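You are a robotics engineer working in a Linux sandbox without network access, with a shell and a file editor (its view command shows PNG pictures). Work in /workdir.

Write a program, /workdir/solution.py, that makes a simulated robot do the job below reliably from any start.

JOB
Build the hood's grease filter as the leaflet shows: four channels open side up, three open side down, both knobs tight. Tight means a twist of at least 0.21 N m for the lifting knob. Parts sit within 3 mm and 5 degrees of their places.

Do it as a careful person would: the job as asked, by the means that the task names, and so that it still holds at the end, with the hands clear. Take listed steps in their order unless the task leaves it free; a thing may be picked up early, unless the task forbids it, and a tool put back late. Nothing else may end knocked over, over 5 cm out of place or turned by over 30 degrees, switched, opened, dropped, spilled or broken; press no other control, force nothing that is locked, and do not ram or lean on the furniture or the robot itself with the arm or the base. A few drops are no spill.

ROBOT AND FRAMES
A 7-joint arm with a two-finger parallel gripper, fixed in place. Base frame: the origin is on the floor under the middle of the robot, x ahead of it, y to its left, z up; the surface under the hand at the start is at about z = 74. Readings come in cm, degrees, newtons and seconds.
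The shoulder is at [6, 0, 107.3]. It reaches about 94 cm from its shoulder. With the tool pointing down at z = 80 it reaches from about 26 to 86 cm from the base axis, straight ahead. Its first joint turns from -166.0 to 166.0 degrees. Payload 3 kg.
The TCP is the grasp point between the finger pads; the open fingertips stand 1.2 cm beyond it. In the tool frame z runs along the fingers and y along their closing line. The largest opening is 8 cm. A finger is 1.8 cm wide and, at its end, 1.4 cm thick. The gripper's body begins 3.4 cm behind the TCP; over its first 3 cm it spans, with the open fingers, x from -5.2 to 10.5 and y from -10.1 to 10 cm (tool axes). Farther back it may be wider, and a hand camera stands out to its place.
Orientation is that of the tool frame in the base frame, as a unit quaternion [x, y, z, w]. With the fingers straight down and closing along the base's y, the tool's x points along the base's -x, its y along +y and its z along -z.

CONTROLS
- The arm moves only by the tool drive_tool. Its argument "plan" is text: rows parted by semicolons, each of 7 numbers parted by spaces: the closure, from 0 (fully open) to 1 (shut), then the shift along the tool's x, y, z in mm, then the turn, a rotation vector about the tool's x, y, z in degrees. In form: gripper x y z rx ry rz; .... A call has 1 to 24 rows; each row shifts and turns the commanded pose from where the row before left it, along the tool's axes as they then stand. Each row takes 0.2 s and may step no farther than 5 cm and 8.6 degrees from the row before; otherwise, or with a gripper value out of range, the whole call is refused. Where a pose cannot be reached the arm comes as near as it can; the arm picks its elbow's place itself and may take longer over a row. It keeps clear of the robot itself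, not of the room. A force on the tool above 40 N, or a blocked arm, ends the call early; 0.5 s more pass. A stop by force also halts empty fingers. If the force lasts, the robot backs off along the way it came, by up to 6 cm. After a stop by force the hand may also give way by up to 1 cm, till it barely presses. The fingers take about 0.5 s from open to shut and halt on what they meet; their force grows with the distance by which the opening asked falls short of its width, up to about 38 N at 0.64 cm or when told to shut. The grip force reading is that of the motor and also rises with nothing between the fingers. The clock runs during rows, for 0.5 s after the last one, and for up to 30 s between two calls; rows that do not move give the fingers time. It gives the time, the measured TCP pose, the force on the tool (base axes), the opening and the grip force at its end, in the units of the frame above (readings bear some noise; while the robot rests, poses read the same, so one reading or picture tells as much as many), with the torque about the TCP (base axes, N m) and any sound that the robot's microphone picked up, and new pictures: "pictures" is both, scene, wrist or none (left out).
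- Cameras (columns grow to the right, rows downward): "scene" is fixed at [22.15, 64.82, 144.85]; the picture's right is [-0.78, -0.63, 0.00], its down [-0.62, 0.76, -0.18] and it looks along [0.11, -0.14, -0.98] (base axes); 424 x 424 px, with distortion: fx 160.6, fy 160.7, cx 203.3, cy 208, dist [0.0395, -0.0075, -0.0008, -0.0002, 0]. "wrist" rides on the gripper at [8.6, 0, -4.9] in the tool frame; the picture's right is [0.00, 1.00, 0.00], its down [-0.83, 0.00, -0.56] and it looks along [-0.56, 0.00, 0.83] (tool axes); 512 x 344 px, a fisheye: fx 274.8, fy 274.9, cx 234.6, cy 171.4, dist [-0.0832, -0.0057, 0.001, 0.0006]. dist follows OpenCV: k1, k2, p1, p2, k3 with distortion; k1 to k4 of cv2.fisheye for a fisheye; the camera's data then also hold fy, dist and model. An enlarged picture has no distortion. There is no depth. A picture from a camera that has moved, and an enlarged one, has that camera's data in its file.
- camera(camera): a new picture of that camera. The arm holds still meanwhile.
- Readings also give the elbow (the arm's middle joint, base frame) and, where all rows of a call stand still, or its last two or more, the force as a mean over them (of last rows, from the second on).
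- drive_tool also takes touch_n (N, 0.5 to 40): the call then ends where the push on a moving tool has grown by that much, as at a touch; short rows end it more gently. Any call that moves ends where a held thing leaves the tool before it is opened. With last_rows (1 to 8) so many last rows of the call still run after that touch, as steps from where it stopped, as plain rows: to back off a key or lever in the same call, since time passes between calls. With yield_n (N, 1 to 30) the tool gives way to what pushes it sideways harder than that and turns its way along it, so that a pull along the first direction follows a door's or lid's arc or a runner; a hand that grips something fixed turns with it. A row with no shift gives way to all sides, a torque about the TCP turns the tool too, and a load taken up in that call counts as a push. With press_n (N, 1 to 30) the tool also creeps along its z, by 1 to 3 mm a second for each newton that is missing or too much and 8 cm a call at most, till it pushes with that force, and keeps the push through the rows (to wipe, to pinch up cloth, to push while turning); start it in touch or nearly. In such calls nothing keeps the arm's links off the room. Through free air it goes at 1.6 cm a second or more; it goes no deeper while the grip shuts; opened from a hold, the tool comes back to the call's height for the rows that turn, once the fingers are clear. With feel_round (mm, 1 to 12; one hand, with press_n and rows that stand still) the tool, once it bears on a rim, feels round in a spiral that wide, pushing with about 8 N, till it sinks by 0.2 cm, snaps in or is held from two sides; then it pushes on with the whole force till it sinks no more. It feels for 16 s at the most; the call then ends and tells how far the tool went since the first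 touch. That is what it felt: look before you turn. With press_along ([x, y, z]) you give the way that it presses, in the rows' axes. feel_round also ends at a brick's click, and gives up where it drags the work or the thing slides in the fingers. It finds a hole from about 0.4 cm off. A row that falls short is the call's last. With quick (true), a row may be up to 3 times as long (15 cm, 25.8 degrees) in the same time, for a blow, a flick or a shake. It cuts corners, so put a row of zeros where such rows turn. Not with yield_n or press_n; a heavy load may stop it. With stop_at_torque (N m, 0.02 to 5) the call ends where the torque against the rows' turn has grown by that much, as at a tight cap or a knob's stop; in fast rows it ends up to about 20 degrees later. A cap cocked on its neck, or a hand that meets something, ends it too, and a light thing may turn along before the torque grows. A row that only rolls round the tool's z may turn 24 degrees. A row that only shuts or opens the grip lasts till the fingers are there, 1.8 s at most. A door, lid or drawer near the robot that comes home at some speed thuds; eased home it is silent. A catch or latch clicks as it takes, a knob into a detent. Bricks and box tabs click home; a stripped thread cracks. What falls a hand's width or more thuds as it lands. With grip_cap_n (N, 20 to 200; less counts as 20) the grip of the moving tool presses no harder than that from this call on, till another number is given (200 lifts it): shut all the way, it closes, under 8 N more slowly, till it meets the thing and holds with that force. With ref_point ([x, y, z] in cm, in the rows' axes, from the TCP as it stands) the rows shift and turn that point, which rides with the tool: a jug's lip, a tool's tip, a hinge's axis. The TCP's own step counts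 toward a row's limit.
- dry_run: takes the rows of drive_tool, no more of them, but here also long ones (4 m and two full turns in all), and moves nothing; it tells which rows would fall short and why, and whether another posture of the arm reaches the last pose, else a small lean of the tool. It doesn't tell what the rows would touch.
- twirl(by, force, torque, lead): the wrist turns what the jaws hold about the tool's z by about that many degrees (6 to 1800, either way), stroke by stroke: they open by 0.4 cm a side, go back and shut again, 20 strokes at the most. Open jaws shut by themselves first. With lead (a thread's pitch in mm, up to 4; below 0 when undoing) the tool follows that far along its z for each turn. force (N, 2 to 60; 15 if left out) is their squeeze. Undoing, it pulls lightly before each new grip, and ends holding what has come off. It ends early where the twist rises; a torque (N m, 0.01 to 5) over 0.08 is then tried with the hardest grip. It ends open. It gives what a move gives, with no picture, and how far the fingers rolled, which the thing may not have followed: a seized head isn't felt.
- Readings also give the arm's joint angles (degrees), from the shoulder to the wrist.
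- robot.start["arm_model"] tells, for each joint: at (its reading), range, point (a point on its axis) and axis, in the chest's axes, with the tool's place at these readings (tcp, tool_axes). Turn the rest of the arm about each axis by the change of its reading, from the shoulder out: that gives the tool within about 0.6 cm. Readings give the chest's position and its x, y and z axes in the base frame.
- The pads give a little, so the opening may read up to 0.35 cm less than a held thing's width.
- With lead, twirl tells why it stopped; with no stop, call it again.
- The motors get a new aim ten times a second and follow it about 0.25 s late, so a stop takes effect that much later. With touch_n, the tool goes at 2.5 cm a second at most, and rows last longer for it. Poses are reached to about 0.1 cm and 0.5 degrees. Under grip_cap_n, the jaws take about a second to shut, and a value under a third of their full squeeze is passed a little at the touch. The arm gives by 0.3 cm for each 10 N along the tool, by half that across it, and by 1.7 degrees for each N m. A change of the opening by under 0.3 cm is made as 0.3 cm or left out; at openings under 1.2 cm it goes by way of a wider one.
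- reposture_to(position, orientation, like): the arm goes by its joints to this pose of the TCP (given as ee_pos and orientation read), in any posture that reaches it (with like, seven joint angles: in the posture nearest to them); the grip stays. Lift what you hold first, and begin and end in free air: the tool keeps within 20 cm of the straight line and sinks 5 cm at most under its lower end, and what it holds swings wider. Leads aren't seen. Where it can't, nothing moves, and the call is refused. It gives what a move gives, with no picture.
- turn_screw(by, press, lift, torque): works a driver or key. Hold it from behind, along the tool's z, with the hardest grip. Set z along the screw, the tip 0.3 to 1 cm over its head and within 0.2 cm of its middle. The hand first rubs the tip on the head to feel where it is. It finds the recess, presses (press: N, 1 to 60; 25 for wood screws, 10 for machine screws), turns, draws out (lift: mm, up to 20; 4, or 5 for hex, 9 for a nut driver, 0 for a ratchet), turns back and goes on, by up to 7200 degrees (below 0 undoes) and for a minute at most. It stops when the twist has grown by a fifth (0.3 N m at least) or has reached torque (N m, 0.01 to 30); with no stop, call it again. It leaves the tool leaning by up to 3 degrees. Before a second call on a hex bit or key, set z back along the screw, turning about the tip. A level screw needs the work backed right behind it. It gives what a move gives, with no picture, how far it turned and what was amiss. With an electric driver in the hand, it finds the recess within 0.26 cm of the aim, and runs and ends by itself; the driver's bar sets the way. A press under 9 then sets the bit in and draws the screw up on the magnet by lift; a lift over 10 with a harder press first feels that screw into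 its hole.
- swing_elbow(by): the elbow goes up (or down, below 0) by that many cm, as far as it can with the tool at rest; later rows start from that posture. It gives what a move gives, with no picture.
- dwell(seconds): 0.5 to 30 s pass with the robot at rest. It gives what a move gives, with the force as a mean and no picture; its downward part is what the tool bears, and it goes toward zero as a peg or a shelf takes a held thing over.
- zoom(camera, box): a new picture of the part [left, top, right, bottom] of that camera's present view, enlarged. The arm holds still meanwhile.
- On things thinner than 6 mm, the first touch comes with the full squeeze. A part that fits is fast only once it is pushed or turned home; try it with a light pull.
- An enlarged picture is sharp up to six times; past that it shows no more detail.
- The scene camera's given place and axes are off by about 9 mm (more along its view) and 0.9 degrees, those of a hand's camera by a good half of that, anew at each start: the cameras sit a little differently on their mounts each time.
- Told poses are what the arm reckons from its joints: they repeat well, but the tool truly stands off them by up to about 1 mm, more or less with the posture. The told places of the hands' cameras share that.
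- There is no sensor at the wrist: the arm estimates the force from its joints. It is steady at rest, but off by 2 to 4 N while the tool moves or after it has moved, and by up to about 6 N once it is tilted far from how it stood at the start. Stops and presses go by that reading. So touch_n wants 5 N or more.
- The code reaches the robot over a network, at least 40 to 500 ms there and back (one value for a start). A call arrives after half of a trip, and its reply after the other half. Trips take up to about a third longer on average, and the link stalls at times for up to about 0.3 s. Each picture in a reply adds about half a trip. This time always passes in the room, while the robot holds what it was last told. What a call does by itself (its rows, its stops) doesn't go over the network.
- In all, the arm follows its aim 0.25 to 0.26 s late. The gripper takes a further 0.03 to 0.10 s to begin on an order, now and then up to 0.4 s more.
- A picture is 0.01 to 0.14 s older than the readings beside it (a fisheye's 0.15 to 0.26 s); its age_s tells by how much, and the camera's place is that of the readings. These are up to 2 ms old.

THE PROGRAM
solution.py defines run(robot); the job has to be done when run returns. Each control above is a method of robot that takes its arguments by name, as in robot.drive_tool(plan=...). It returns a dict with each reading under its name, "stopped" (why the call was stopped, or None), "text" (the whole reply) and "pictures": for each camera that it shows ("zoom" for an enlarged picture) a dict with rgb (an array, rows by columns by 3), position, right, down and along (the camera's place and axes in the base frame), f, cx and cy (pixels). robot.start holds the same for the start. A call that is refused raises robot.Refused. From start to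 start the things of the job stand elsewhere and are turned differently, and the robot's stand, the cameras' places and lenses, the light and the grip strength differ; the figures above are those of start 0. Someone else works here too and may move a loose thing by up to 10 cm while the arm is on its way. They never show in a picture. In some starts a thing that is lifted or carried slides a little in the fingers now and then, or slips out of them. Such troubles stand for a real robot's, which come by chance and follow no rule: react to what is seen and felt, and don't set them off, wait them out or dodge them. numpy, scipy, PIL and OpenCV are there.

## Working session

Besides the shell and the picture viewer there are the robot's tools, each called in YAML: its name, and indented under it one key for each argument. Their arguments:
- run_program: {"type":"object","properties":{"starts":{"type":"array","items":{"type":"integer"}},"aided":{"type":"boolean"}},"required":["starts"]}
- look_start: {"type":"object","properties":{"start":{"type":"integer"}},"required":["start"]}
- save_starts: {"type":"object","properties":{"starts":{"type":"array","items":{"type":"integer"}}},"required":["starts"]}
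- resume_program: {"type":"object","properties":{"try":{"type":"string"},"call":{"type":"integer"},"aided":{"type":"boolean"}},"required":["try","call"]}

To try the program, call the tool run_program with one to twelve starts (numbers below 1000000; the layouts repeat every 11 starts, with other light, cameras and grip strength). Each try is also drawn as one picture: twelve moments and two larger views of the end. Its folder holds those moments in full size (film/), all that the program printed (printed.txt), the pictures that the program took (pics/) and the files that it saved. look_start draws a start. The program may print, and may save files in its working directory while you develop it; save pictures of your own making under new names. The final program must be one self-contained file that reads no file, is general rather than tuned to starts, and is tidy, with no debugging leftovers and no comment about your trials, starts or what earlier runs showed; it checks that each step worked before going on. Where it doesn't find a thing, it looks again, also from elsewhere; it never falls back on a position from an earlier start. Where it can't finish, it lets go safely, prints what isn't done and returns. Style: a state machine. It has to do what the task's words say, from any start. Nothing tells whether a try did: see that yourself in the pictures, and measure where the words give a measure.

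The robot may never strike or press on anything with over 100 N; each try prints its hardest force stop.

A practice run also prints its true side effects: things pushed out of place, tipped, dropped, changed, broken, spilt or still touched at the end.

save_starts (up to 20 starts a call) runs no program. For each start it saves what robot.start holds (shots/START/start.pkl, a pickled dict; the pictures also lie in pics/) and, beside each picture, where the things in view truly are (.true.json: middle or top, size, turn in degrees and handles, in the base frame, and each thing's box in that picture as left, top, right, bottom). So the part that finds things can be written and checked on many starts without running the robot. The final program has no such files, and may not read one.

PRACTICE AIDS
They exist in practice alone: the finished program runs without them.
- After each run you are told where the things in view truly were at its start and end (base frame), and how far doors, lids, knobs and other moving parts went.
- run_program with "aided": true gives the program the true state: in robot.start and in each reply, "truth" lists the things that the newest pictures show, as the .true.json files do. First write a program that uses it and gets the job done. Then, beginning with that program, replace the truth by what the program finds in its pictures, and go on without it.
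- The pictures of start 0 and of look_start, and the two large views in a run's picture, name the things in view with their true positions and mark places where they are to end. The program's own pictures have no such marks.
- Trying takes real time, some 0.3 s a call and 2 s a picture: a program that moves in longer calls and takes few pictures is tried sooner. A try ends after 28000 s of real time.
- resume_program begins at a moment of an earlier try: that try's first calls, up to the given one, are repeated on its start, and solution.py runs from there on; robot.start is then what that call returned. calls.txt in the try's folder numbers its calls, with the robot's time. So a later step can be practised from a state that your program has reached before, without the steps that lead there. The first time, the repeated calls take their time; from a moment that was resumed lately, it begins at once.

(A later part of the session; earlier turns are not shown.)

```bash
cd /workdir && for s in 24 25 26 28 29 30 31; do echo "--- $s"; grep "SETBACK\|LOST\|STOP\|FELT\|REACH\|MOVED\|NO ROUTE\|real time\|park" runs/018_start$s/log.txt | grep -v "it sank" | sed 's/channel (open side/(/; s/; the commanded.*//; s/drive_tool stopped//' | cut -c1-140 | head -12; done
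```

```text
--- 24
38 STOP  in row 24: the force on the tool passed its limit at 44 N (the readings are from after the stop)
64 FELT 0.04 d[-0.35 -0.19 -0.03 0.97 -0.32 -0.05]
113 FELT -0.03 d[-0.34 0.22 0.06 0.27 0.11 -1.31]
336 real time 1490.27 robot time 1174.80 NoneType: None
--- 25
293 STOP  in row 9: the force on the tool passed its limit at 40 N (the readings are from after the stop)
340 real time 1707.99 robot time 1264.30 NoneType: None
--- 26
41 FELT -0.15 d[0.15 0.34 0.15 -0.44 -0.19 0.53]
295 SETBACK The lifting knob is not where it was.
334 real time 1452.09 robot time 1058.50 NoneType: None
--- 28
39 SETBACK The ( up) did not go in.
68 STOP  in row 2: the held thing left the tool
68 LOST [54.88 5.96 83.98 121.39 -131.97 0.18] [7.07 -2.33 9.98 126.97 -126.63 0.23] stopped in row 2: the held thing left the tool
69 SETBACK The ( up) slipped out of the fingers.
78 SETBACK The ( up) is not where it was.
99 FELT 4.04 d[-0.34 0.02 -4.03 3.51 7.57 -0.29]
100 FELT 3.50 d[-0.48 0.07 -3.49 4.25 7.45 0.59]
101 SETBACK The ( up) did not go in.
107 FELT 3.58 d[-0.91 0.04 -3.49 0.97 8.38 0.39]
108 FELT 3.38 d[-0.82 -0.10 -3.30 1.35 8.45 -0.05]
109 SETBACK The ( up) did not go in.
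115 FELT 3.79 d[-1.40 0.22 -3.54 1.03 2.12 -0.59]
--- 29
90 park [1.97 63.48 74.00 -0.00 -0.00 -150.00]
343 real time 1420.36 robot time 1079.80 NoneType: None
--- 30
37 FELT -0.04 d[-0.14 0.06 0.04 -0.43 0.11 0.62]
43 SETBACK The ( up) is not where it was.
286 FELT -0.01 d[0.23 -0.13 0.01 -0.13 -0.52 0.13]
355 real time 1534.56 robot time 1118.50 NoneType: None
--- 31
208 STOP  in row 1: the force on the tool passed its limit at 40 N (the readings are from after the stop)
268 FELT -0.01 d[-0.16 0.09 0.01 0.06 -0.12 -3.27]
284 STOP  in row 6: the held thing left the tool
284 LOST [41.39 -9.37 84.08 41.70 -174.87 0.54] [-6.35 -30.37 10.08 46.63 -173.63 0.55] stopped in row 6: the held thing left the tool
284 SETBACK The lifting knob slipped out of the fingers.
346 real time 1623.33 robot time 1256.70 NoneType: None
```

```bash
cd /workdir; ls; wc -l src/* dev/*; ls runs | tail -30
```

```text
build.sh
dev
pics
runs
shots
solution.py
src
start0
tmp
    87 src/a_geometry.py
   129 src/b_shapes.py
   194 src/c_vision.py
   152 src/d_finding.py
   302 src/e_planning.py
    96 src/f_arm.py
   376 src/g_job.py
    54 dev/base.py
    20 dev/cam.py
     5 dev/ed.py
    46 dev/ex1.py
    48 dev/ex2.py
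    45 dev/ex3.py
    36 dev/ex4.py
    28 dev/ex5.py
    17 dev/ex5b.py
    24 dev/ex6.py
    81 dev/geo.py
    34 dev/lib.py
    30 dev/mk.py
    32 dev/rec.py
    20 dev/t1.py
    17 dev/t10.py
    20 dev/t11.py
    18 dev/t2.py
    26 dev/t3.py
    11 dev/t4.py
    11 dev/t5.py
    34 dev/t6.py
    19 dev/t7.py
     8 dev/t8.py
    15 dev/t9.py
  2035 total
008_start19
008_start20
008_start21
009_start14
009_start15
009_start16
009_start18
009_start19
009_start21
010_start20
011_start20
012_start20
013_start12
013_start14
013_start15
013_start16
014_start20
015_start20
016_start22
016_start23
017_start20
018_start24
018_start25
018_start26
018_start27
018_start28
018_start29
018_start30
018_start31
018_start32
```

```bash
cd /workdir; cat src/a_geometry.py src/b_shapes.py src/c_vision.py
```

```text
"""Builds the hood's grease filter in the leaflet's order.

Four channels open side up, two spacer combs, three channels open side down, two end rails, two knobs.
Everything is found with the hand camera, by fitting edge models of the parts to its pictures.
Lengths are in cm; a pose is a 4 x 4 matrix in the base frame.
"""
import enum
import itertools
from dataclasses import dataclass

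import cv2
import numpy as np
from scipy.spatial.transform import Rotation

TABLE = 74.0
UP = np.array([0.0, 0.0, 1.0])


# ---------------------------------------------------------------- poses

def pose_of(position=(0, 0, 0), rotation=np.eye(3)):
    pose = np.eye(4)
    pose[:3, :3], pose[:3, 3] = rotation, position
    return pose


def turned(degrees):
    """Rotation matrix of a rotation vector given in degrees."""
    return cv2.Rodrigues(np.radians(np.asarray(degrees, float)))[0]


def turn_of(rotation):
    return Rotation.from_matrix(rotation[:3, :3]).as_rotvec(degrees=True)


def nudge(step):
    """Pose of a shift (first three numbers) and a turn (last three)."""
    return pose_of(step[:3], turned(step[3:]))


def level(x, y, z, yaw):
    return nudge([x, y, z, 0, 0, yaw])


def raised(pose, by):
    return level(0, 0, by, 0) @ pose


def inverse(pose):
    return pose_of(-pose[:3, 3] @ pose[:3, :3], pose[:3, :3].T)


def moved(pose, points):
    return np.asarray(points, float) @ pose[:3, :3].T + pose[:3, 3]


def heading(vector):
    return np.degrees(np.arctan2(vector[1], vector[0]))


def direction(degrees):
    return np.array([np.cos(np.radians(degrees)), np.sin(np.radians(degrees)), 0.0])


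def wrapped(degrees, span=360):
    return (degrees + span / 2) % span - span / 2


def span(low, high, step):
    return np.linspace(low, high, int(np.ceil((high - low) / step - 1e-9)) + 1)


def box_distance(points, boxes):
    """Distance of each point from the nearest of the boxes; negative inside one."""
    beyond = np.maximum(boxes[None, :, 0] - points[:, None], points[:, None] - boxes[None, :, 1])
    return (np.linalg.norm(np.maximum(beyond, 0), axis=2) + np.minimum(beyond.max(axis=2), 0)).min(axis=1)


def blocked(eye, points, boxes, beyond=False):
    """Whether the sight line to each point (or on through it) passes through one of the boxes."""
    rays = points - eye
    rays[np.abs(rays) < 1e-9] = 1e-9
    first = (boxes[:, 0, None] + 0.01 - eye) / rays
    second = (boxes[:, 1, None] - 0.01 - eye) / rays
    enter, leave = np.minimum(first, second).max(axis=2), np.maximum(first, second).min(axis=2)
    return ((leave > np.maximum(enter, 0)) & (beyond | (enter < 0.998))).any(axis=0)


# ---------------------------------------------------------------- what the things look like

def box(x0, x1, y0, y1, z0, z1):
    return np.sort([[x0, y0, z0], [x1, y1, z1]], axis=0)


def disc(size, z0, z1):
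    """Boxes that fill a disc of that radius."""
    return [box(-x, x, -y, y, z0, z1) for x, y, _ in (size * direction(a) for a in range(10, 90, 10))]


def line(start, end, outward, spacing=0.4):
    """Samples along an edge: rows of point, tangent and the direction away from the face that it bounds."""
    start, end = np.array(start, float), np.array(end, float)
    length = np.linalg.norm(end - start)
    count = max(1, round(length / spacing))
    return [[*(start + (end - start) * (i + 0.5) / count), *((end - start) / length), *outward] for i in range(count)]


def sides(x, y, z, spacing=0.4):
    return [row for s in (-1, 1) for row in line((-x, s * y, z), (x, s * y, z), (0, s, 0), spacing)]


def ends(x, y, z, spacing=0.15):
    return [row for s in (-1, 1) for row in line((s * x, -y, z), (s * x, y, z), (s, 0, 0), spacing)]


def ring(x, y, z, radius, count, facing=1, rise=0):
    return [[*([x, y, z] + radius * direction(a)), *direction(a + 90), *(facing * direction(a) + rise * UP)]
            for a in np.arange(count) * 360 / count]


def shifted(rows, x, y):
    return list(np.array(rows) + [x, y, 0, 0, 0, 0, 0, 0, 0])


def box_edges(boxes):
    rows = []
    for (low, high), axis, first, second in itertools.product(boxes, range(3), (0, 1), (0, 1)):
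        start, outward = low.copy(), np.zeros(3)
        for other, far in (((axis + 1) % 3, first), ((axis + 2) % 3, second)):
            start[other], outward[other] = (high if far else low)[other], 0.7 if far else -0.7
        end = start.copy()
        end[axis] = high[axis]
        rows += line(start, end, outward, 0.1 if axis else 0.3)
    return rows


class Shape:
    """A thing as boxes (they hide and obstruct) and edges (they are fitted), standing on its origin.

    least is the support in the pictures from which it counts as seen. With outline, only the edges of its
    silhouette show. berth is the room that the arm leaves it.
    """

    def __init__(self, name, colour, least, boxes, edges, outline=False, berth=0.1, grain=0.7):
        self.name, self.colour, self.least, self.outline, self.berth = name, colour, least, outline, berth
        self.boxes, self.edges = np.array(boxes, float), np.array(edges, float)
        self.size = self.boxes[:, 1].max(axis=0) - self.boxes[:, 0].min(axis=0)
        self.tops = np.array([(x, y, high[2]) for low, high in self.boxes
                              for x in span(low[0], high[0], grain) for y in span(low[1], high[1], grain)])
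        self.cloud = np.vstack([self.tops, self.tops[::3] * [1, 1, 0]])
        self.bulk = np.array([corner for low, high in self.boxes if (high - low).max() > 2.5
                              for corner in itertools.product(*zip(low, high))])


def frame_shape():
    boxes, edges = [], sides(12.7, 11.87, 4.1) + ends(13.1, 8.2, 4.1, 0.4)
    for s in (-1, 1):
        boxes += [box(-13.1, 13.1, s * 9.75, s * 11.87, 0, 4.1), box(-12.8, 12.8, s * 7.2, s * 9.7, 0, 0.3),
                  box(s * 12.8, s * 13.1, -11.9, 11.9, 0, 4.1), box(-0.3, 0.3, s * 10.5, s * 11.1, 4.1, 6.5)]
        edges += line((-12.6, s * 9.83, 4.1), (12.6, s * 9.83, 4.1), (0, -s, 0))
        edges += line((-12.6, s * 7.2, 0.3), (12.6, s * 7.2, 0.3), (0, -s, 0))
        edges += line((s * 12.84, -8.2, 4.1), (s * 12.84, 8.2, 4.1), (-s, 0, 0))
        for t in (-1, 1):
            boxes += [box(t * 12.8, t * 13.1, s * 8.3, s * 11.9, 4.1, 4.7),
                      box(t * 9.7, t * 10.3, s * 10.5, s * 11.1, 4.1, 4.8)]
            edges += line((t * 13.1, s * 8.4, 4.7), (t * 13.1, s * 11.8, 4.7), (t, 0, 0))
        for x in (-6, 0, 6):
            boxes.append(box(x - 0.7, x + 0.7, s * 7.8, s * 9.55, 0.3, 1.12))
            edges += shifted(ends(0.705, 0.8, 1.12, 0.25) + sides(0.65, 0.865, 1.12, 0.25), x, s * 8.665)
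    return Shape('frame', 'metal', 0.6, boxes, edges, berth=0.25)


def leaflet_shape():
    boxes = [box(-21, 21, 13.4 * k / 14, 20.5 - 7 * k / 14, 0, 26.5 * k / 14) for k in range(1, 15)]
    edges = line((-21, 0, 0.1), (21, 0, 0.1), (0, -1, 0), 0.8)
    for s in (-1, 1):
        edges += line((s * 21, 0, 0.1), (s * 21, 13.4, 26.5), (s, 0, 0), 0.8)
    return Shape('leaflet', 'paper', 0.4, boxes, edges, berth=2.0, grain=3.0)


CHANNEL_WALLS = [box(-9.55, 9.55, s * 1.88, s * 2.0, 0, 1.6) for s in (-1, 1)]
COMB_BOXES = [box(-12.7, 12.7, -0.7, 0.7, 0, 0.5)] + [box(s * a, s * b, -0.7, 0.7, 0.5, 1.62)
                                                       for s in (-1, 1) for a, b in ((2.1, 3.9), (8.1, 12.7))]
FRAME = frame_shape()
LEAFLET = leaflet_shape()
TROUGH = Shape('channel (open side up)', 'metal', 0.48, CHANNEL_WALLS + [box(-9.55, 9.55, -2, 2, 0, 0.12)],
               sides(9.4, 2.0, 1.6) + sides(9.4, 1.88, 0.12) + ends(9.55, 1.8, 0.12))
CAP = Shape('channel (open side down)', 'metal', 0.58, CHANNEL_WALLS + [box(-9.55, 9.55, -2, 2, 1.48, 1.6)],
            sides(9.4, 1.93, 1.6) + ends(9.53, 1.8, 1.6))
COMB = Shape('spacer comb', 'red', 0.5, COMB_BOXES, box_edges(COMB_BOXES), outline=True)
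RAIL = Shape('end rail', 'metal', 0.55, [box(-12.7, 12.7, -1.8, 1.8, 0, 0.9)],
             sides(12.5, 1.8, 0.9) + ends(12.7, 1.6, 0.9)
             + [row for x in (-10, 0, 10) for row in ring(x, 0.7, 0.9, 0.37, 12, -1)])
KNOB = Shape('lifting knob', 'black', 0.72, disc(1.44, 0.5, 1.8) + disc(0.88, 0, 0.5),
             ring(0, 0, 1.8, 1.44, 42, rise=1) + ring(0, 0, 0.5, 1.44, 42, rise=-1) + ring(0, 0, 0, 0.88, 26, rise=-1),
             outline=True)


def assembled(seats):
    """The frame with the parts in those seats, as one shape. Of their edges only the rails' are fixed enough to fit."""
    boxes = [np.sort(moved(seat.pose, corners), axis=0) for seat in seats for corners in seat.shape.boxes]
    edges = [np.r_[moved(seat.pose, row[:3]), (row[3:].reshape(2, 3) @ seat.pose[:3, :3].T).ravel()]
             for seat in seats if seat.shape is RAIL for row in RAIL.edges]
    return Shape('frame', 'metal', 0.5, [*FRAME.boxes, *boxes], [*FRAME.edges, *edges], berth=FRAME.berth)


@dataclass(eq=False)
class Thing:
    """A shape at a pose. margin is by how much its support in the pictures exceeded what the shape needs."""
    shape: Shape
    pose: np.ndarray
    margin: float = 0.0

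    @property
    def place(self):
        return self.pose[:3, 3]

# ---------------------------------------------------------------- seeing

def finger_boxes(gap):
    return [box(-x, x, s * (gap / 2 + inner), s * (gap / 2 + outer), top, bottom) for s in (-1, 1)
            for x, inner, outer, top, bottom in ((0.9, 0, 1.45, -0.4, 1.2), (1.1, 0, 2.1, -1.3, -0.4),
                                                 (1.3, 0, 2.7, -2.1, -1.3), (1.5, 0, 2.8, -3.4, -2.1))]


def sampled(image, pixels):
    """Values of an image at pixel positions held in an array of any shape."""
    flat = pixels.reshape(-1, 2).astype(np.float32)
    padded = np.resize(flat, (-(-max(len(flat), 1) // 1024), 1024, 2))
    values = cv2.remap(image, padded, None, cv2.INTER_LINEAR)
    return values.reshape(-1, *image.shape[2:])[:len(flat)].reshape(*pixels.shape[:-1], *image.shape[2:])


def tool_pose(reply):
    return pose_of(reply['ee_pos'], Rotation.from_quat(reply['orientation']).as_matrix())


class Eye:
    """The hand camera's pose on the tool: as told at first, then as calibrated."""

    def __init__(self, reply):
        picture = reply['pictures']['wrist']
        axes = np.c_[picture['right'], picture['down'], picture['along']]
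        self.told = inverse(tool_pose(reply)) @ pose_of(picture['position'], Rotation.from_matrix(axes).as_matrix())
        self.mount = self.told


class View:
    """One picture of the hand camera."""

    def __init__(self, eye, reply):
        picture = reply['pictures']['wrist']
        self.eye, self.gap, self.tool = eye, reply['finger_gap'], tool_pose(reply)
        self.focal, self.centre = np.array([picture['f'], picture['fy']]), np.array([picture['cx'], picture['cy']])
        self.bend = picture['dist']
        self.rgb = cv2.GaussianBlur(picture['rgb'].astype(np.float32), None, 0.7)
        self.slopes = {}
        self.clear = self.clear_pixels()

    @property
    def camera(self):
        return self.tool @ self.eye.mount

    def pixels(self, points, camera=None):
        camera = self.camera if camera is None else camera
        local = (points - camera[:3, 3]) @ camera[:3, :3]
        radius = np.hypot(local[..., 0], local[..., 1]) + 1e-9
        angle = np.minimum(np.arctan2(radius, local[..., 2]), 1.5)
        bent = angle * np.polyval([*self.bend[::-1], 1], angle * angle)
        return local[..., :2] * (bent / radius)[..., None] * self.focal + self.centre

    def cover(self, mask, points):
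        """Blanks what a convex body with these points hides."""
        cv2.fillConvexPoly(mask, cv2.convexHull(self.pixels(points).astype(np.int32)), 0)

    def hide(self, thing):
        """Leaves out of account what the thing covers."""
        mask = np.ones_like(self.clear)
        self.cover(mask, moved(thing.pose, thing.shape.cloud))
        self.clear = self.clear * cv2.erode(mask, np.ones((11, 11)))

    def clear_pixels(self):
        """1 where the picture shows the room, 0 on the hand and outside the lens's circle."""
        mask = np.zeros(self.rgb.shape[:2], np.uint8)
        cv2.circle(mask, self.centre.astype(int), int(0.97 * self.focal[0]), 1, -1)
        palm = [box(-3, 2.2, y, y + 2, -4.4, -3.4) for y in range(-10, 10, 2)]
        for low, high in finger_boxes(self.gap) + palm:
            self.cover(mask, moved(self.tool, list(itertools.product(*zip(low, high)))))
        mask[[0, -1]] = mask[:, [0, -1]] = 0
        return cv2.erode(mask, np.ones((7, 7))).astype(np.float32)

    def slope(self, colour):
        """Gradient of an image in which things of that colour are bright."""
        if colour not in self.slopes:
            red, green, blue = cv2.split(self.rgb)
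            image = {'metal': blue - 0.44 * red, 'paper': blue,
                     'red': 0.6 * (red - 1.25 * green), 'black': -60 * np.log(red + 20)}[colour]
            self.slopes[colour] = cv2.merge([cv2.Sobel(image, -1, 1, 0, scale=1 / 8),
                                             cv2.Sobel(image, -1, 0, 1, scale=1 / 8)])
        return self.slopes[colour]

    def edges(self, thing, others=()):
        """The thing's edge samples that this view can show, with their pixels, outward normals and pixels per cm."""
        shape, eye = thing.shape, self.camera[:3, 3]
        points, tangents, outward = np.split(shape.edges, 3, axis=1)
        world = moved(thing.pose, points)
        pixels = self.pixels(world)
        keep = sampled(self.clear, pixels) > 0.99
        own_eye = moved(inverse(thing.pose), eye)
        keep[keep] = ~blocked(own_eye, (points + 0.03 * outward * shape.outline)[keep], shape.boxes, shape.outline)
        for other in others:
            back = inverse(other.pose)
            keep[keep] = ~blocked(moved(back, eye), moved(back, world[keep]), other.shape.boxes)
        points, pixels = points[keep], pixels[keep]
        along = self.pixels(moved(thing.pose, points + 0.01 * tangents[keep])) - pixels
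        normals = along[:, ::-1] * [1, -1] / (np.linalg.norm(along, axis=1, keepdims=True) + 1e-12)
        scale = 100 * ((self.pixels(moved(thing.pose, points + 0.01 * outward[keep])) - pixels) * normals).sum(axis=1)
        return shape.edges[keep], pixels, normals * np.sign(scale)[:, None], np.abs(scale)

    def agreement(self, colour, pixels, normals):
        """From -1 to 1: how well the picture shows an edge with these normals at these pixels."""
        slope = sampled(self.slope(colour), pixels)
        size = np.linalg.norm(slope, axis=-1)
        cosine = -(slope * normals).sum(axis=-1) / (size + 1e-6)
        return cosine ** 3 * size / (size + 1.5) * sampled(self.clear, pixels)

    def matches(self, thing, others, reach):
        """Edge samples with the pixels, within reach (cm) across the edge, at which the picture shows them."""
        samples, pixels, normals, scale = self.edges(thing, others)
        steps = np.linspace(-1, 1, 25)
        offsets = np.clip(reach * scale, 2.5, 20)[:, None] * steps
        tries = pixels[:, None] + normals[:, None] * offsets[..., None]
        slope = sampled(self.slope(thing.shape.colour), tries)
        rise = -(slope * normals[:, None]).sum(axis=2)
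        peak = (rise >= np.roll(rise, 1, 1)) & (rise > np.roll(rise, -1, 1)) & (np.abs(steps) < 1)
        peak &= (rise > np.maximum(1.5, 0.8 * np.linalg.norm(slope, axis=2))) & (sampled(self.clear, tries) > 0.99)
        rows = np.flatnonzero(peak.any(axis=1))
        best = (peak * np.sqrt(np.abs(rise)) * np.exp(-steps ** 2)).argmax(axis=1)[rows]
        before, top, after = (rise[rows, best + k] for k in (-1, 0, 1))
        fraction = 0.5 * (before - after) / (before - 2 * top + after - 1e-9)
        found = tries[rows, best] + (tries[rows, best + 1] - tries[rows, best]) * fraction[:, None]
        return samples[rows, :3], found, normals[rows], top / (top + 3)


def evidence(thing, views, others=()):
    """The edge samples in sight, and how well (0 to 1) the pictures show each."""
    samples, values = [], []
    for view in views:
        rows, pixels, normals, scale = view.edges(thing, others)
        offsets = np.outer(np.maximum(1, 0.13 * scale), np.linspace(-1, 1, 5))
        tries = pixels[:, None] + normals[:, None] * offsets[..., None]
        samples.append(rows)
        values.append(np.maximum(view.agreement(thing.shape.colour, tries, normals[:, None]).max(axis=1), 0))
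    return np.concatenate(samples), np.concatenate(values)


def support(thing, views, others=()):
    """How well (0 to 1) the views show the thing where it is thought to be; a missing side counts much."""
    samples, values = evidence(thing, views, others)
    if len(values) < 15:
        return 0.0
    side = np.round(np.arctan2(samples[:, 7], samples[:, 6]) / (np.pi / 2)) % 4
    weakest = min((values[side == k].mean() for k in range(4) if (side == k).sum() > 5), default=0)
    return 0.7 * values.mean() + 0.3 * weakest


def slide(thing, views, others, along, across, twist, step):
    """The thing, put where on a grid of level shifts and turns its edges agree best with the views."""
    shifts = np.array(list(itertools.product(span(-along, along, step), span(-across, across, step), [0])))
    twists = span(-twist, twist, np.degrees(2.5 * step / thing.shape.size[0]))
    score = -1e-3 * np.linalg.norm(shifts, axis=1) - 1e-4 * np.abs(twists)[:, None]
    for view in views:
        samples, _, normals, _ = view.edges(thing, others)
        every = len(samples) // 160 + 1
        for row, degrees in zip(score, twists):
            world = moved(thing.pose, moved(level(0, 0, 0, degrees), samples[::every, :3]) + shifts[:, None])
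            row += every * view.agreement(thing.shape.colour, view.pixels(world), normals[::every]).sum(axis=1)
    i, j = np.unravel_index(score.argmax(), score.shape)
    return Thing(thing.shape, thing.pose @ level(*shifts[j], twists[i]))


LYING = (3, 3, 0, 0, 0, 10)


def refine(thing, views, others=(), loose=LYING, reaches=(0.6, 0.3, 0.15, 0.1), eye_loose=(0,) * 6, guides=None):
    """Fits the thing's pose, and with eye_loose also the camera's offset, to the edges in the views.

    loose holds the expected errors of the six numbers of a nudge. guides are the poses at which each view
    seems to show the thing at first.
    """
    eye, spread = views[0].eye, np.r_[loose, eye_loose].astype(float)
    free, state, first_mount = np.flatnonzero(spread), np.zeros(12), eye.mount

    def misses(x):
        pose, mount = thing.pose @ nudge(x[:6]), first_mount @ nudge(x[6:])
        return np.concatenate([((view.pixels(moved(pose, points), view.tool @ mount) - pixels) * normals).sum(axis=1)
                               for view, (points, pixels, normals, _) in zip(views, pairs)])

    for reach in reaches:
        poses, guides = guides or [thing.pose @ nudge(state[:6])] * len(views), None
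        pairs = [view.matches(Thing(thing.shape, pose), others, reach) for view, pose in zip(views, poses)]
        trust = np.concatenate([pair[3] for pair in pairs])
        for leniency in (60, 20, 6, 4):
            miss = misses(state)
            jacobian = np.array([(misses(state + 1e-3 * np.eye(12)[k]) - miss) / 1e-3 for k in free]).T
            weight = 0.3 * trust / (1 + (miss / max(0.6, leniency * reach)) ** 2)
            normal = jacobian.T @ (jacobian * weight[:, None]) + np.diag(spread[free] ** -2)
            state[free] -= np.linalg.solve(normal, jacobian.T @ (weight * miss) + state[free] / spread[free] ** 2)
        eye.mount = first_mount @ nudge(state[6:])
    return Thing(thing.shape, thing.pose @ nudge(state[:6]))
```

```bash
cd /workdir; cat src/f_arm.py src/g_job.py
```

```text
# ---------------------------------------------------------------- driving the arm

class Arm:
    """Moves the tool through poses given in the base frame, and keeps track of what the motors aim at."""

    def __init__(self, robot):
        self.robot, self.eye, self.opening = robot, Eye(robot.start), 8.0
        self.note(robot.start)
        self.aim = self.tool

    def note(self, reply):
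        self.reply, self.tool, self.gap = reply, tool_pose(reply), reply['finger_gap']
        return reply

    def follow(self, poses, opening=None, step=4.5, rest=3, look=False, **options):
        """Drives through the poses; returns False if the move was stopped."""
        self.opening = self.opening if opening is None else opening
        rows, last = [], self.aim
        for pose in poses:
            shift, turn = pose[:3, 3] - last[:3, 3], turn_of(inverse(last) @ pose)
            count = int(max(1, np.ceil(np.linalg.norm(shift) / step), np.ceil(np.linalg.norm(turn) / 8)))
            rows += [[*(10 * shift / count @ last[:3, :3] @ turned(turn * k / count)), *(turn / count)]
                     for k in range(count)]
            last = pose
        rows += [[0] * 6] * rest
        for first in range(0, len(rows), 24):
            if look and first + 24 >= len(rows):
                options['pictures'] = 'wrist'
            plan = '; '.join(' '.join(f'{value:.3f}' for value in (1 - self.opening / 8, *row))
                             for row in rows[first:first + 24])
            if self.note(self.robot.drive_tool(plan=plan, **options))['stopped']:
                self.aim = self.tool
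                return False
        shift, turn = self.miss(last)
        self.aim = self.tool if np.linalg.norm(shift) > 0.3 or np.linalg.norm(turn) > 1.5 else last
        return True

    def go(self, pose, **options):
        """Drives straight to the pose, and corrects the reckoned aim a little by where the tool arrives."""
        arrived = self.follow([pose], **options)
        self.aim = self.beside(self.aim, 0.3, *self.miss(self.aim))
        return arrived

    def miss(self, pose):
        return self.tool[:3, 3] - pose[:3, 3], turn_of(self.tool @ inverse(pose))

    @staticmethod
    def beside(pose, share, shift, turn):
        return pose_of(pose[:3, 3] + share * shift, turned(share * turn) @ pose[:3, :3])

    def settle(self, pose, within, length=0):
        """Works the tool onto the pose, in small steps, until a part of that length would lie right at both ends."""
        self.go(pose)
        for _ in range(8):
            ends = [[-length / 2, 0, 0], [length / 2, 0, 0]]
            if np.linalg.norm((moved(self.tool, ends) - moved(pose, ends))[:, :2], axis=1).max() < within:
                break
            self.follow([self.beside(self.aim, -0.6, *self.miss(pose))], rest=2)
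        self.aim = pose

    def lower(self, by, step=0.4, look=False):
        """Goes straight down until the tool touches something; returns whether it did."""
        start = self.aim
        touched = not self.go(raised(start, -by), touch_n=7, step=step, look=look)
        if touched and np.linalg.norm(self.miss(start)[0][:2]) < 0.3:
            self.aim = raised(start, self.tool[2, 3] - start[2, 3])
        return touched

    def feel(self):
        """Feels round, bearing lightly on a rim, until what the fingers hold sinks in."""
        self.follow([], press_n=8, feel_round=3)
        self.aim = self.tool

    def grip(self, opening):
        self.follow([], opening=opening, rest=4)

    def twirl(self, by, torque):
        """Screws on what stands between the fingers; returns how far they rolled and whether the twist was reached."""
        reply = self.note(self.robot.twirl(by=by, lead=np.sign(by), force=15, torque=torque))
        self.aim, self.opening = self.tool, self.gap
        log('twirl', reply['fingers rolled'], reply['strokes'], reply['stopped'], reply['moment'], self.tool[:3, 3], reply['time_s']) #D
        return reply['fingers rolled'], 'torque' in (reply['stopped'] or '')

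    def look(self):
        if 'wrist' not in self.reply['pictures']:
            self.follow([], rest=1, look=True)
        return View(self.eye, self.reply)

    def tidy_elbow(self):
        """Brings the elbow back up if it has drifted to one side."""
        sideways = (np.array(self.reply['elbow']) - SHOULDER) @ direction(azimuth(self.tool[:3, 3]) + 90)
        if abs(sideways) > 7:
            self.note(self.robot.swing_elbow(by=15))
            self.aim = self.tool



# ---------------------------------------------------------------- the job

State = enum.Enum('State', 'FIND_FRAME CALIBRATE SURVEY CHOOSE DRAW_OUT PICK CARRY INSERT TIGHTEN VERIFY RETAKE '
                           'PUT_DOWN FINISH END')
TORQUE = 0.3
PATIENCE = 12
CALIBRATION_STANCES = ((180, 19, 4.5, 9), (180, 19, 4.5, -9), (135, 11, 1, 0), (90, 19, 4.5, 0), (225, 11, 1, 0),
                       (270, 19, 4.5, 9), (270, 19, 4.5, -9), (315, 11, 1, 0), (360, 19, 4.5, 0))


class Job:
    """The state machine. Each state is the method of that name, and returns the state that comes next."""

    def __init__(self, robot):
        self.arm = Arm(robot)
        self.bench = Bench(self.arm.eye)
        self.views = []  # of the last sweep
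        self.plan = None
        self.held = None  # the part in the fingers, posed in the tool's frame
        self.released = None  # where the tool was when it last let go
        self.setbacks = 0  # since a part was last seated
        self.attempts = 0  # to seat the part since it was picked up
        self.searches = 0  # in vain, for the part that is due

    def run(self, state=State.FIND_FRAME):
        while state is not State.END:
            log('==', state.name, len(self.bench.filled)) #D
            try:
                state = getattr(self, state.name.lower())()
            except self.arm.robot.Refused as refusal:
                print(f'A move was refused: {refusal}')
                log('REFUSED', refusal) #D
                self.arm.aim, self.setbacks = self.arm.tool, self.setbacks + 4
                state = State.END if state is State.FINISH else State.SURVEY if self.bench.loose else State.FIND_FRAME
            if self.setbacks > PATIENCE and state is not State.END:
                state = State.FINISH

    def setback(self, what, state):
        """Lifts the hand clear after something went wrong; returns the state to go on with."""
        pass #D
        print(what) #F
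        log('SETBACK', what) #D
        self.setbacks += 1
        self.rise(look=False)
        return state

    # ------------------------------------------------------------ moves and looks that the states share

    def travel(self, goal, opening=None, look=True):
        """Goes over the things to the pose; returns whether it got there."""
        arm = self.arm
        poses = Room(self.bench.things()).route(arm.aim, goal, max(arm.gap, opening or 0), self.held)
        if poses is None: log('NO ROUTE', stance(goal)) #D
        return poses is not None and arm.follow(poses, opening, look=look)

    def rise(self, look=True):
        if self.arm.aim[2, 3] < CRUISE - 0.1:
            self.arm.go(raised(self.arm.aim, 1.5), step=0.5, rest=0)
            self.arm.go(cruising(self.arm.aim), look=look)

    def look(self):
        """A view of the room, without what the held part covers."""
        view = self.arm.look()
        if self.held:
            view.hide(self.in_hand())
        return view

    def sweep(self, azimuths, distance=36):
        """Views from high up, along an arc round the robot."""
        poses = [tool_at(np.r_[SHOULDER[:2] + distance * direction(degrees)[:2], TABLE + 29, 180, 0, 0])
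                 for degrees in np.clip(azimuths, -150, 150)]
        return [self.look() for pose in poses if self.travel(pose, None if self.held else 8.0)]

    def holding(self):
        return abs(self.arm.gap - HANDLING[self.held.shape].width) < 0.12

    def in_hand(self):
        return Thing(self.held.shape, self.arm.tool @ self.held.pose)

    def measure_held(self):
        """Fits how the part sits in the fingers."""
        view = self.arm.look()
        play = (0, 0, 0.5, 0, 0, 0) if self.held.shape is KNOB else (0.5, 0.05, 0.4, 0.7, 4.0, 0.5)
        part = slide(self.in_hand(), [view], (), 2.4 * play[0], 0, 0, 0.1)
        part = refine(part, [view], loose=play, reaches=(0.4, 0.2, 0.1))
        log('held', (inverse(self.plan.grip), inverse(view.tool) @ part.pose), support(part, [view])) #D
        self.held = Thing(part.shape, inverse(view.tool) @ part.pose)

    def take(self, part):
        """Shuts the fingers on the part and lifts it; returns the state to go on with."""
        arm = self.arm
        self.held = Thing(part.shape, inverse(arm.tool) @ part.pose)
        arm.grip(0.0)
        log('gripped', arm.gap, arm.reply['grasp_force'], (inverse(self.plan.grip), self.held.pose)) #D
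        if not self.holding():
            self.held = None
            arm.grip(HANDLING[part.shape].gap)
            return self.setback(f'The fingers missed the {part.shape.name}.', State.SURVEY)
        self.rise()
        if not self.holding():
            return self.lost()
        self.measure_held()
        return State.CARRY if self.plan.seat else State.PUT_DOWN

    def lost(self):
        name, self.held = self.held.shape.name, None
        log('LOST', self.arm.tool, inverse(self.bench.frame.pose) @ self.arm.tool, self.arm.reply['stopped']) #D
        self.arm.look() #D
        return self.setback(f'The {name} slipped out of the fingers.', State.SURVEY)

    def let_go(self):
        self.released, gap, self.held = self.arm.aim, HANDLING[self.held.shape].gap, None
        self.arm.grip(gap)

    def look_again(self, part):
        """Updates a loose part from the present view; returns it, or None if it isn't there."""
        bench = self.bench
        seen = identify(part, [self.look()], bench.things(part), 2.5, 1.5, 9, loyalty=0.1)
        log('again', seen.shape.name, (part.pose, seen.pose), seen.margin) #D
        bench.loose.remove(part)
        if seen.margin <= 0:
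            bench.blanks.append(part.place)
            return None
        bench.loose.append(seen)
        return seen

    def seat_pose(self):
        """Where the part of the plan is to go."""
        return self.bench.frame.pose @ self.plan.seat.pose @ level(0, 0, 0, self.plan.turn)

    # ------------------------------------------------------------ the states

    def find_frame(self):
        """Looks round for the frame, and for the leaflet that stands behind it."""
        bench, start, self.views = self.bench, tool_pose(self.arm.robot.start)[:3, 3], []
        for offsets in ((-25, 0, 25), (50, 75, -50, -75)):
            self.views += self.sweep(azimuth(start) + np.array(offsets) + 5 * self.setbacks)
            bench.frame = find_frame(self.views, Thing(FRAME, pose_of(start)))
            bench.leaflet = bench.frame and find_leaflet(self.views, bench.frame)
            if bench.leaflet:
                return State.CALIBRATE
        return self.setback('The frame or the leaflet is not in sight.', State.FIND_FRAME)

    def calibrate(self):
        """Looks at the frame from all sides, to learn how the camera sits on the hand."""
        eye, bench = self.arm.eye, self.bench
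        poses = [tool_at(np.r_[bench.frame.place + height * UP, twist, 0, 0]) @ level(x, y, 0, 0)
                 for twist, height, x, y in CALIBRATION_STANCES]
        views = [self.look() for pose in poses if self.travel(pose)]
        frame = calibrate(bench.frame, views + nearest(self.views, bench.frame.place, 3))
        log('calibrated', frame and frame.pose, len(views), (eye.told, eye.mount), frame and [support(frame, [v]) for v in views]) #D
        if not frame:
            eye.mount = eye.told
            return self.setback('The views of the frame disagree.', State.FIND_FRAME)
        bench.frame = frame
        return State.SURVEY

    def survey(self):
        """Looks over the table for the frame, the leaflet and the loose parts; from elsewhere after a vain search."""
        bench = self.bench
        distance, shift, width = ((36, 0, 50), (46, 8, 60), (34, -8, 75))[self.searches % 3]
        self.views = self.sweep(azimuth(bench.frame.place) + shift + span(-width, width, 25), distance)
        if support(bench.frame, nearest(self.views, bench.frame.place, 2) or [self.look()]) < 0.45:
            log('FRAME MOVED', support(bench.frame, nearest(self.views, bench.frame.place, 2))) #D
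            frame = find_frame(self.views, bench.frame)
            if not frame:
                self.searches += 1
                return self.setback('The frame is not in sight.', State.SURVEY)
            bench.frame = refine(frame, nearest(self.views, frame.place, 3))
        if self.held:
            return State.CARRY if self.plan.seat and self.attempts < 3 else State.PUT_DOWN
        bench.leaflet = find_leaflet(self.views, bench.frame) or bench.leaflet
        bench.loose = find_parts(self.views, [bench.frame, bench.leaflet])
        log('parts', support(bench.frame, nearest(self.views, bench.frame.place, 2)), *[f'{p.shape.name[-5:]}{p.place[:2].round(1)}{p.margin:.2f}' for p in bench.loose]) #D
        bench.widen()
        return State.CHOOSE

    def choose(self):
        """Picks the next part in the leaflet's order, and the way to take it."""
        bench = self.bench
        if not bench.open_seats():
            return State.FINISH
        if not bench.due_parts():
            self.searches, bench.blanks = self.searches + 1, []
            return self.setback(f'No {bench.open_seats()[0].shape.name} is in sight.', State.SURVEY)
        self.arm.tidy_elbow()
        self.plan, self.attempts = bench.best_plan(), 0
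        return State.PICK if self.plan else State.DRAW_OUT

    def draw_out(self):
        """Presses a fingertip on a part that can't be taken where it lies, and draws it to where it can."""
        arm, bench = self.arm, self.bench
        for part in bench.due_parts():
            if draw := bench.best_draw(part):
                break
        else:
            self.searches += 1
            return self.setback('No part that is due can be reached.', State.SURVEY)
        tool, shifts = draw
        log('draw', part.shape.name, stance(tool), len(shifts), shifts[-1][:3, 3]) #D
        if not self.travel(cruising(tool), 0.0):
            return self.setback(f'The way to the {part.shape.name} is blocked.', State.SURVEY)
        seen = self.look_again(part)
        if not seen:
            return self.setback(f'The {part.shape.name} is not where it was.', State.SURVEY)
        tool = level(*(seen.place - part.place), 0) @ tool
        if not arm.lower(arm.aim[2, 3] - tool[2, 3] - 2, step=0.4):
            arm.settle(raised(tool, 2), 0.15)
            arm.lower(2.6, step=0.25)
        log('pressed', arm.tool[2, 3] - tool[2, 3], arm.reply['wrist_force']) #D
        if abs(arm.tool[2, 3] - tool[2, 3]) > 0.5:
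            return self.setback(f'The fingertip did not come down on the {part.shape.name}.', State.SURVEY)
        arm.follow([shift @ arm.aim for shift in shifts], step=0.6, press_n=7, press_along=list(-UP @ arm.tool[:3, :3]))
        log('drawn', arm.tool[2, 3] - tool[2, 3], arm.reply['wrist_force'], arm.reply['stopped']) #D
        arm.aim, seen.pose = arm.tool, shifts[-1] @ seen.pose
        self.setbacks += 0.5
        self.rise()
        if not self.look_again(seen):
            return self.setback(f'The {part.shape.name} did not follow the finger.', State.SURVEY)
        return State.CHOOSE

    def pick(self):
        """Comes down on the part, looking at it from two heights, and takes it."""
        arm, bench, plan = self.arm, self.bench, self.plan
        part, shape, gap = plan.part, plan.part.shape, HANDLING[plan.part.shape].gap
        spin = level(0, 0, 0, plan.spin)
        if not self.travel(cruising(part.pose @ spin @ plan.grip), gap):
            return self.setback(f'The way to the {shape.name} is blocked.', State.SURVEY)
        for height in (3.5, 0):
            part = self.look_again(part)
            if not part:
                return self.setback(f'The {shape.name} is not where it was.', State.SURVEY)
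            tool = part.pose @ spin @ plan.grip
            if (part.shape is not shape or abs(turn_of(inverse(plan.part.pose) @ part.pose)[2]) > 20
                    or Room(bench.things(part)).ease(tool, gap) < -0.1):
                return self.setback(f'The {shape.name} lies otherwise than it seemed.', State.CHOOSE)
            arm.settle(raised(tool, arm.aim[2, 3] - tool[2, 3]), 0.15 if height else 0.06)
            touched = arm.lower(arm.aim[2, 3] - tool[2, 3] - height, step=0.4 if height else 0.25, look=height > 0)
            if touched and arm.tool[2, 3] > tool[2, 3] + 0.25:
                return self.setback(f'The fingers met something over the {shape.name}.', State.SURVEY)
        bench.loose.remove(part)
        return self.take(Thing(shape, part.pose @ spin))

    def carry(self):
        """Brings the part over its seat, and there looks at it and at the frame together."""
        bench, how, views = self.bench, HANDLING[self.held.shape], []
        tool = cruising(self.seat_pose() @ self.plan.grip)
        if spare_reach(self.seat_pose() @ self.plan.grip) < -0.2 or self.attempts >= 3:
            return State.PUT_DOWN
        for shifts in (how.sights, [(0, 0)]):
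            for x, y in () if views else shifts:
                arrived = self.travel(tool @ level(x, y, 0, 0))
                if not self.holding():
                    return self.lost()
                if arrived:
                    self.measure_held()
                    views.append(self.look())
        self.attempts += 1
        if not views:
            return self.setback('The way to the frame is blocked.', State.SURVEY)
        frame = refine(bench.frame, views, loose=(0.3, 0.3, 0, 0, 0, 1))
        log('frame', (bench.frame.pose, frame.pose), [support(frame, [view]) for view in views]) #D
        if support(frame, views) < 0.45:
            return self.setback('The frame is not where it was.', State.SURVEY)
        bench.frame = frame
        return State.INSERT

    def insert(self):
        """Lets the part down into its seat, feeling for it if the part comes to rest on a rim."""
        arm, shape = self.arm, self.held.shape
        tool = self.seat_pose() @ inverse(self.held.pose)
        depth = HANDLING[shape].entry - self.plan.seat.place[2]
        home = tool[2, 3] + 0.5 * (shape is KNOB)
        arm.go(cruising(tool), rest=0)
        if self.holding() and not arm.lower(CRUISE - tool[2, 3] - depth, step=0.4):
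            arm.settle(raised(tool, depth), 0.045, shape.size[0])
            arm.lower(depth + 0.9, step=0.2)
        log('inserted', shape.name, self.plan.seat.place, arm.tool[2, 3] - home, (tool, arm.tool), arm.reply['wrist_force']) #D
        for _ in range(2):
            if self.holding() and arm.tool[2, 3] - home > (0.55 if self.attempts == 1 else 0.3):
                arm.feel()
                log('FELT', arm.tool[2, 3] - home, (tool, arm.tool)) #D
        if not self.holding():
            return self.lost()
        if not -0.5 < arm.tool[2, 3] - home < 0.3:
            self.arm.look() #D
            return self.setback(f'The {shape.name} did not go in.', State.CARRY)
        if shape is KNOB:
            return State.TIGHTEN
        self.let_go()
        return State.VERIFY

    def tighten(self):
        """Screws the knob down until the twist is reached, and tries that twist once more."""
        arm, self.held = self.arm, None
        place, rolled, stops = np.r_[arm.tool[:2, 3], (self.seat_pose() @ self.plan.grip)[2, 3]], 0, 0
        while stops < 2 and rolled < 3600:
            degrees, reached = arm.twirl(90 if stops else 720, TORQUE)
            rolled, stops = rolled + max(degrees, 60), (stops + 1) * reached
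            self.released = upright(*place, heading(arm.tool[:, 0]))
            arm.go(self.released)
        if stops < 2:
            return self.setback('The knob does not get tight.', State.RETAKE)
        return State.VERIFY

    def verify(self):
        """Looks whether the part that was let go sits in its seat."""
        bench, shape, target = self.bench, self.plan.seat.shape, self.seat_pose()
        self.rise()
        views = [self.look()]
        play = (0.1, 0.1, 0.3, 0, 0, 0) if shape is KNOB else (0.2, 0.3, 0.3, 3, 2, 2)
        part = refine(Thing(shape, target), views, [bench.frame], play, (0.4, 0.2, 0.1))
        near_half = np.outer([0, 0.5], [shape.size[0], 0, 0])
        off = np.linalg.norm(moved(part.pose, near_half) - moved(target, near_half), axis=1).max()
        log('verify', (target, part.pose), off, support(part, views, [bench.frame])) #D
        if off > 0.6 or support(part, views, [bench.frame]) < 0.35:
            return self.setback(f'The {shape.name} does not sit in its seat.', State.RETAKE)
        bench.fill(self.plan.seat)
        self.setbacks = self.searches = 0
        return State.CHOOSE

    def retake(self):
        """Takes the part again where it was let go."""
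        arm, shape = self.arm, self.plan.seat.shape
        arm.settle(cruising(self.released), 0.06)
        if arm.lower(CRUISE - self.released[2, 3], step=0.25) and arm.tool[2, 3] > self.released[2, 3] + 1:
            return self.setback(f'The fingers met something over the {shape.name}.', State.SURVEY)
        if shape is KNOB:
            return State.TIGHTEN
        return self.take(Thing(shape, self.seat_pose()))

    def put_down(self):
        """Lays the held part on a free place of the table, from which it can be taken afresh."""
        arm, bench = self.arm, self.bench
        part = bench.parking(self.held, arm.tool[:3, 3]) or Thing(self.held.shape, self.plan.part.pose)
        tool = part.pose @ inverse(self.held.pose)
        log('park', part.pose) #D
        if self.travel(cruising(tool), look=False) and not arm.lower(CRUISE - tool[2, 3] - 2, step=0.4):
            arm.lower(2.9, step=0.2)
        if not self.holding():
            return self.lost()
        bench.loose.append(Thing(part.shape, part.pose, 0.1))
        if arm.tool[2, 3] - tool[2, 3] > 0.6:
            return self.setback(f'The place for the {part.shape.name} is not free.', State.PUT_DOWN)
        self.let_go()
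        self.rise(look=False)
        self.setbacks += 0.5
        return State.CHOOSE

    def finish(self):
        """Lays down what is still held, takes the hand clear, and tells what isn't done."""
        arm, bench = self.arm, self.bench
        for _ in range(3):
            if self.held:
                self.put_down()
        if self.held:
            arm.lower(arm.aim[2, 3] - TABLE, step=0.25)
            self.let_go()
        self.rise(look=False)
        if bench.frame:
            self.travel(tool_at(np.r_[bench.frame.place + 19 * UP, 180, 0, 0]) @ level(6, 0, 0, 0), 8.0)
        missing = [seat.shape.name for step in STEPS for seat in step if seat not in bench.filled]
        print('Not fitted: ' + ', '.join(missing) if missing else 'The filter is built and both knobs are tight.')
        return State.END


def run(robot):
    robot = Recorder(robot) #D
    try: #D
        Job(robot).run() #D
    finally: #D
        robot.save() #D
    return #D
    Job(robot).run()
```

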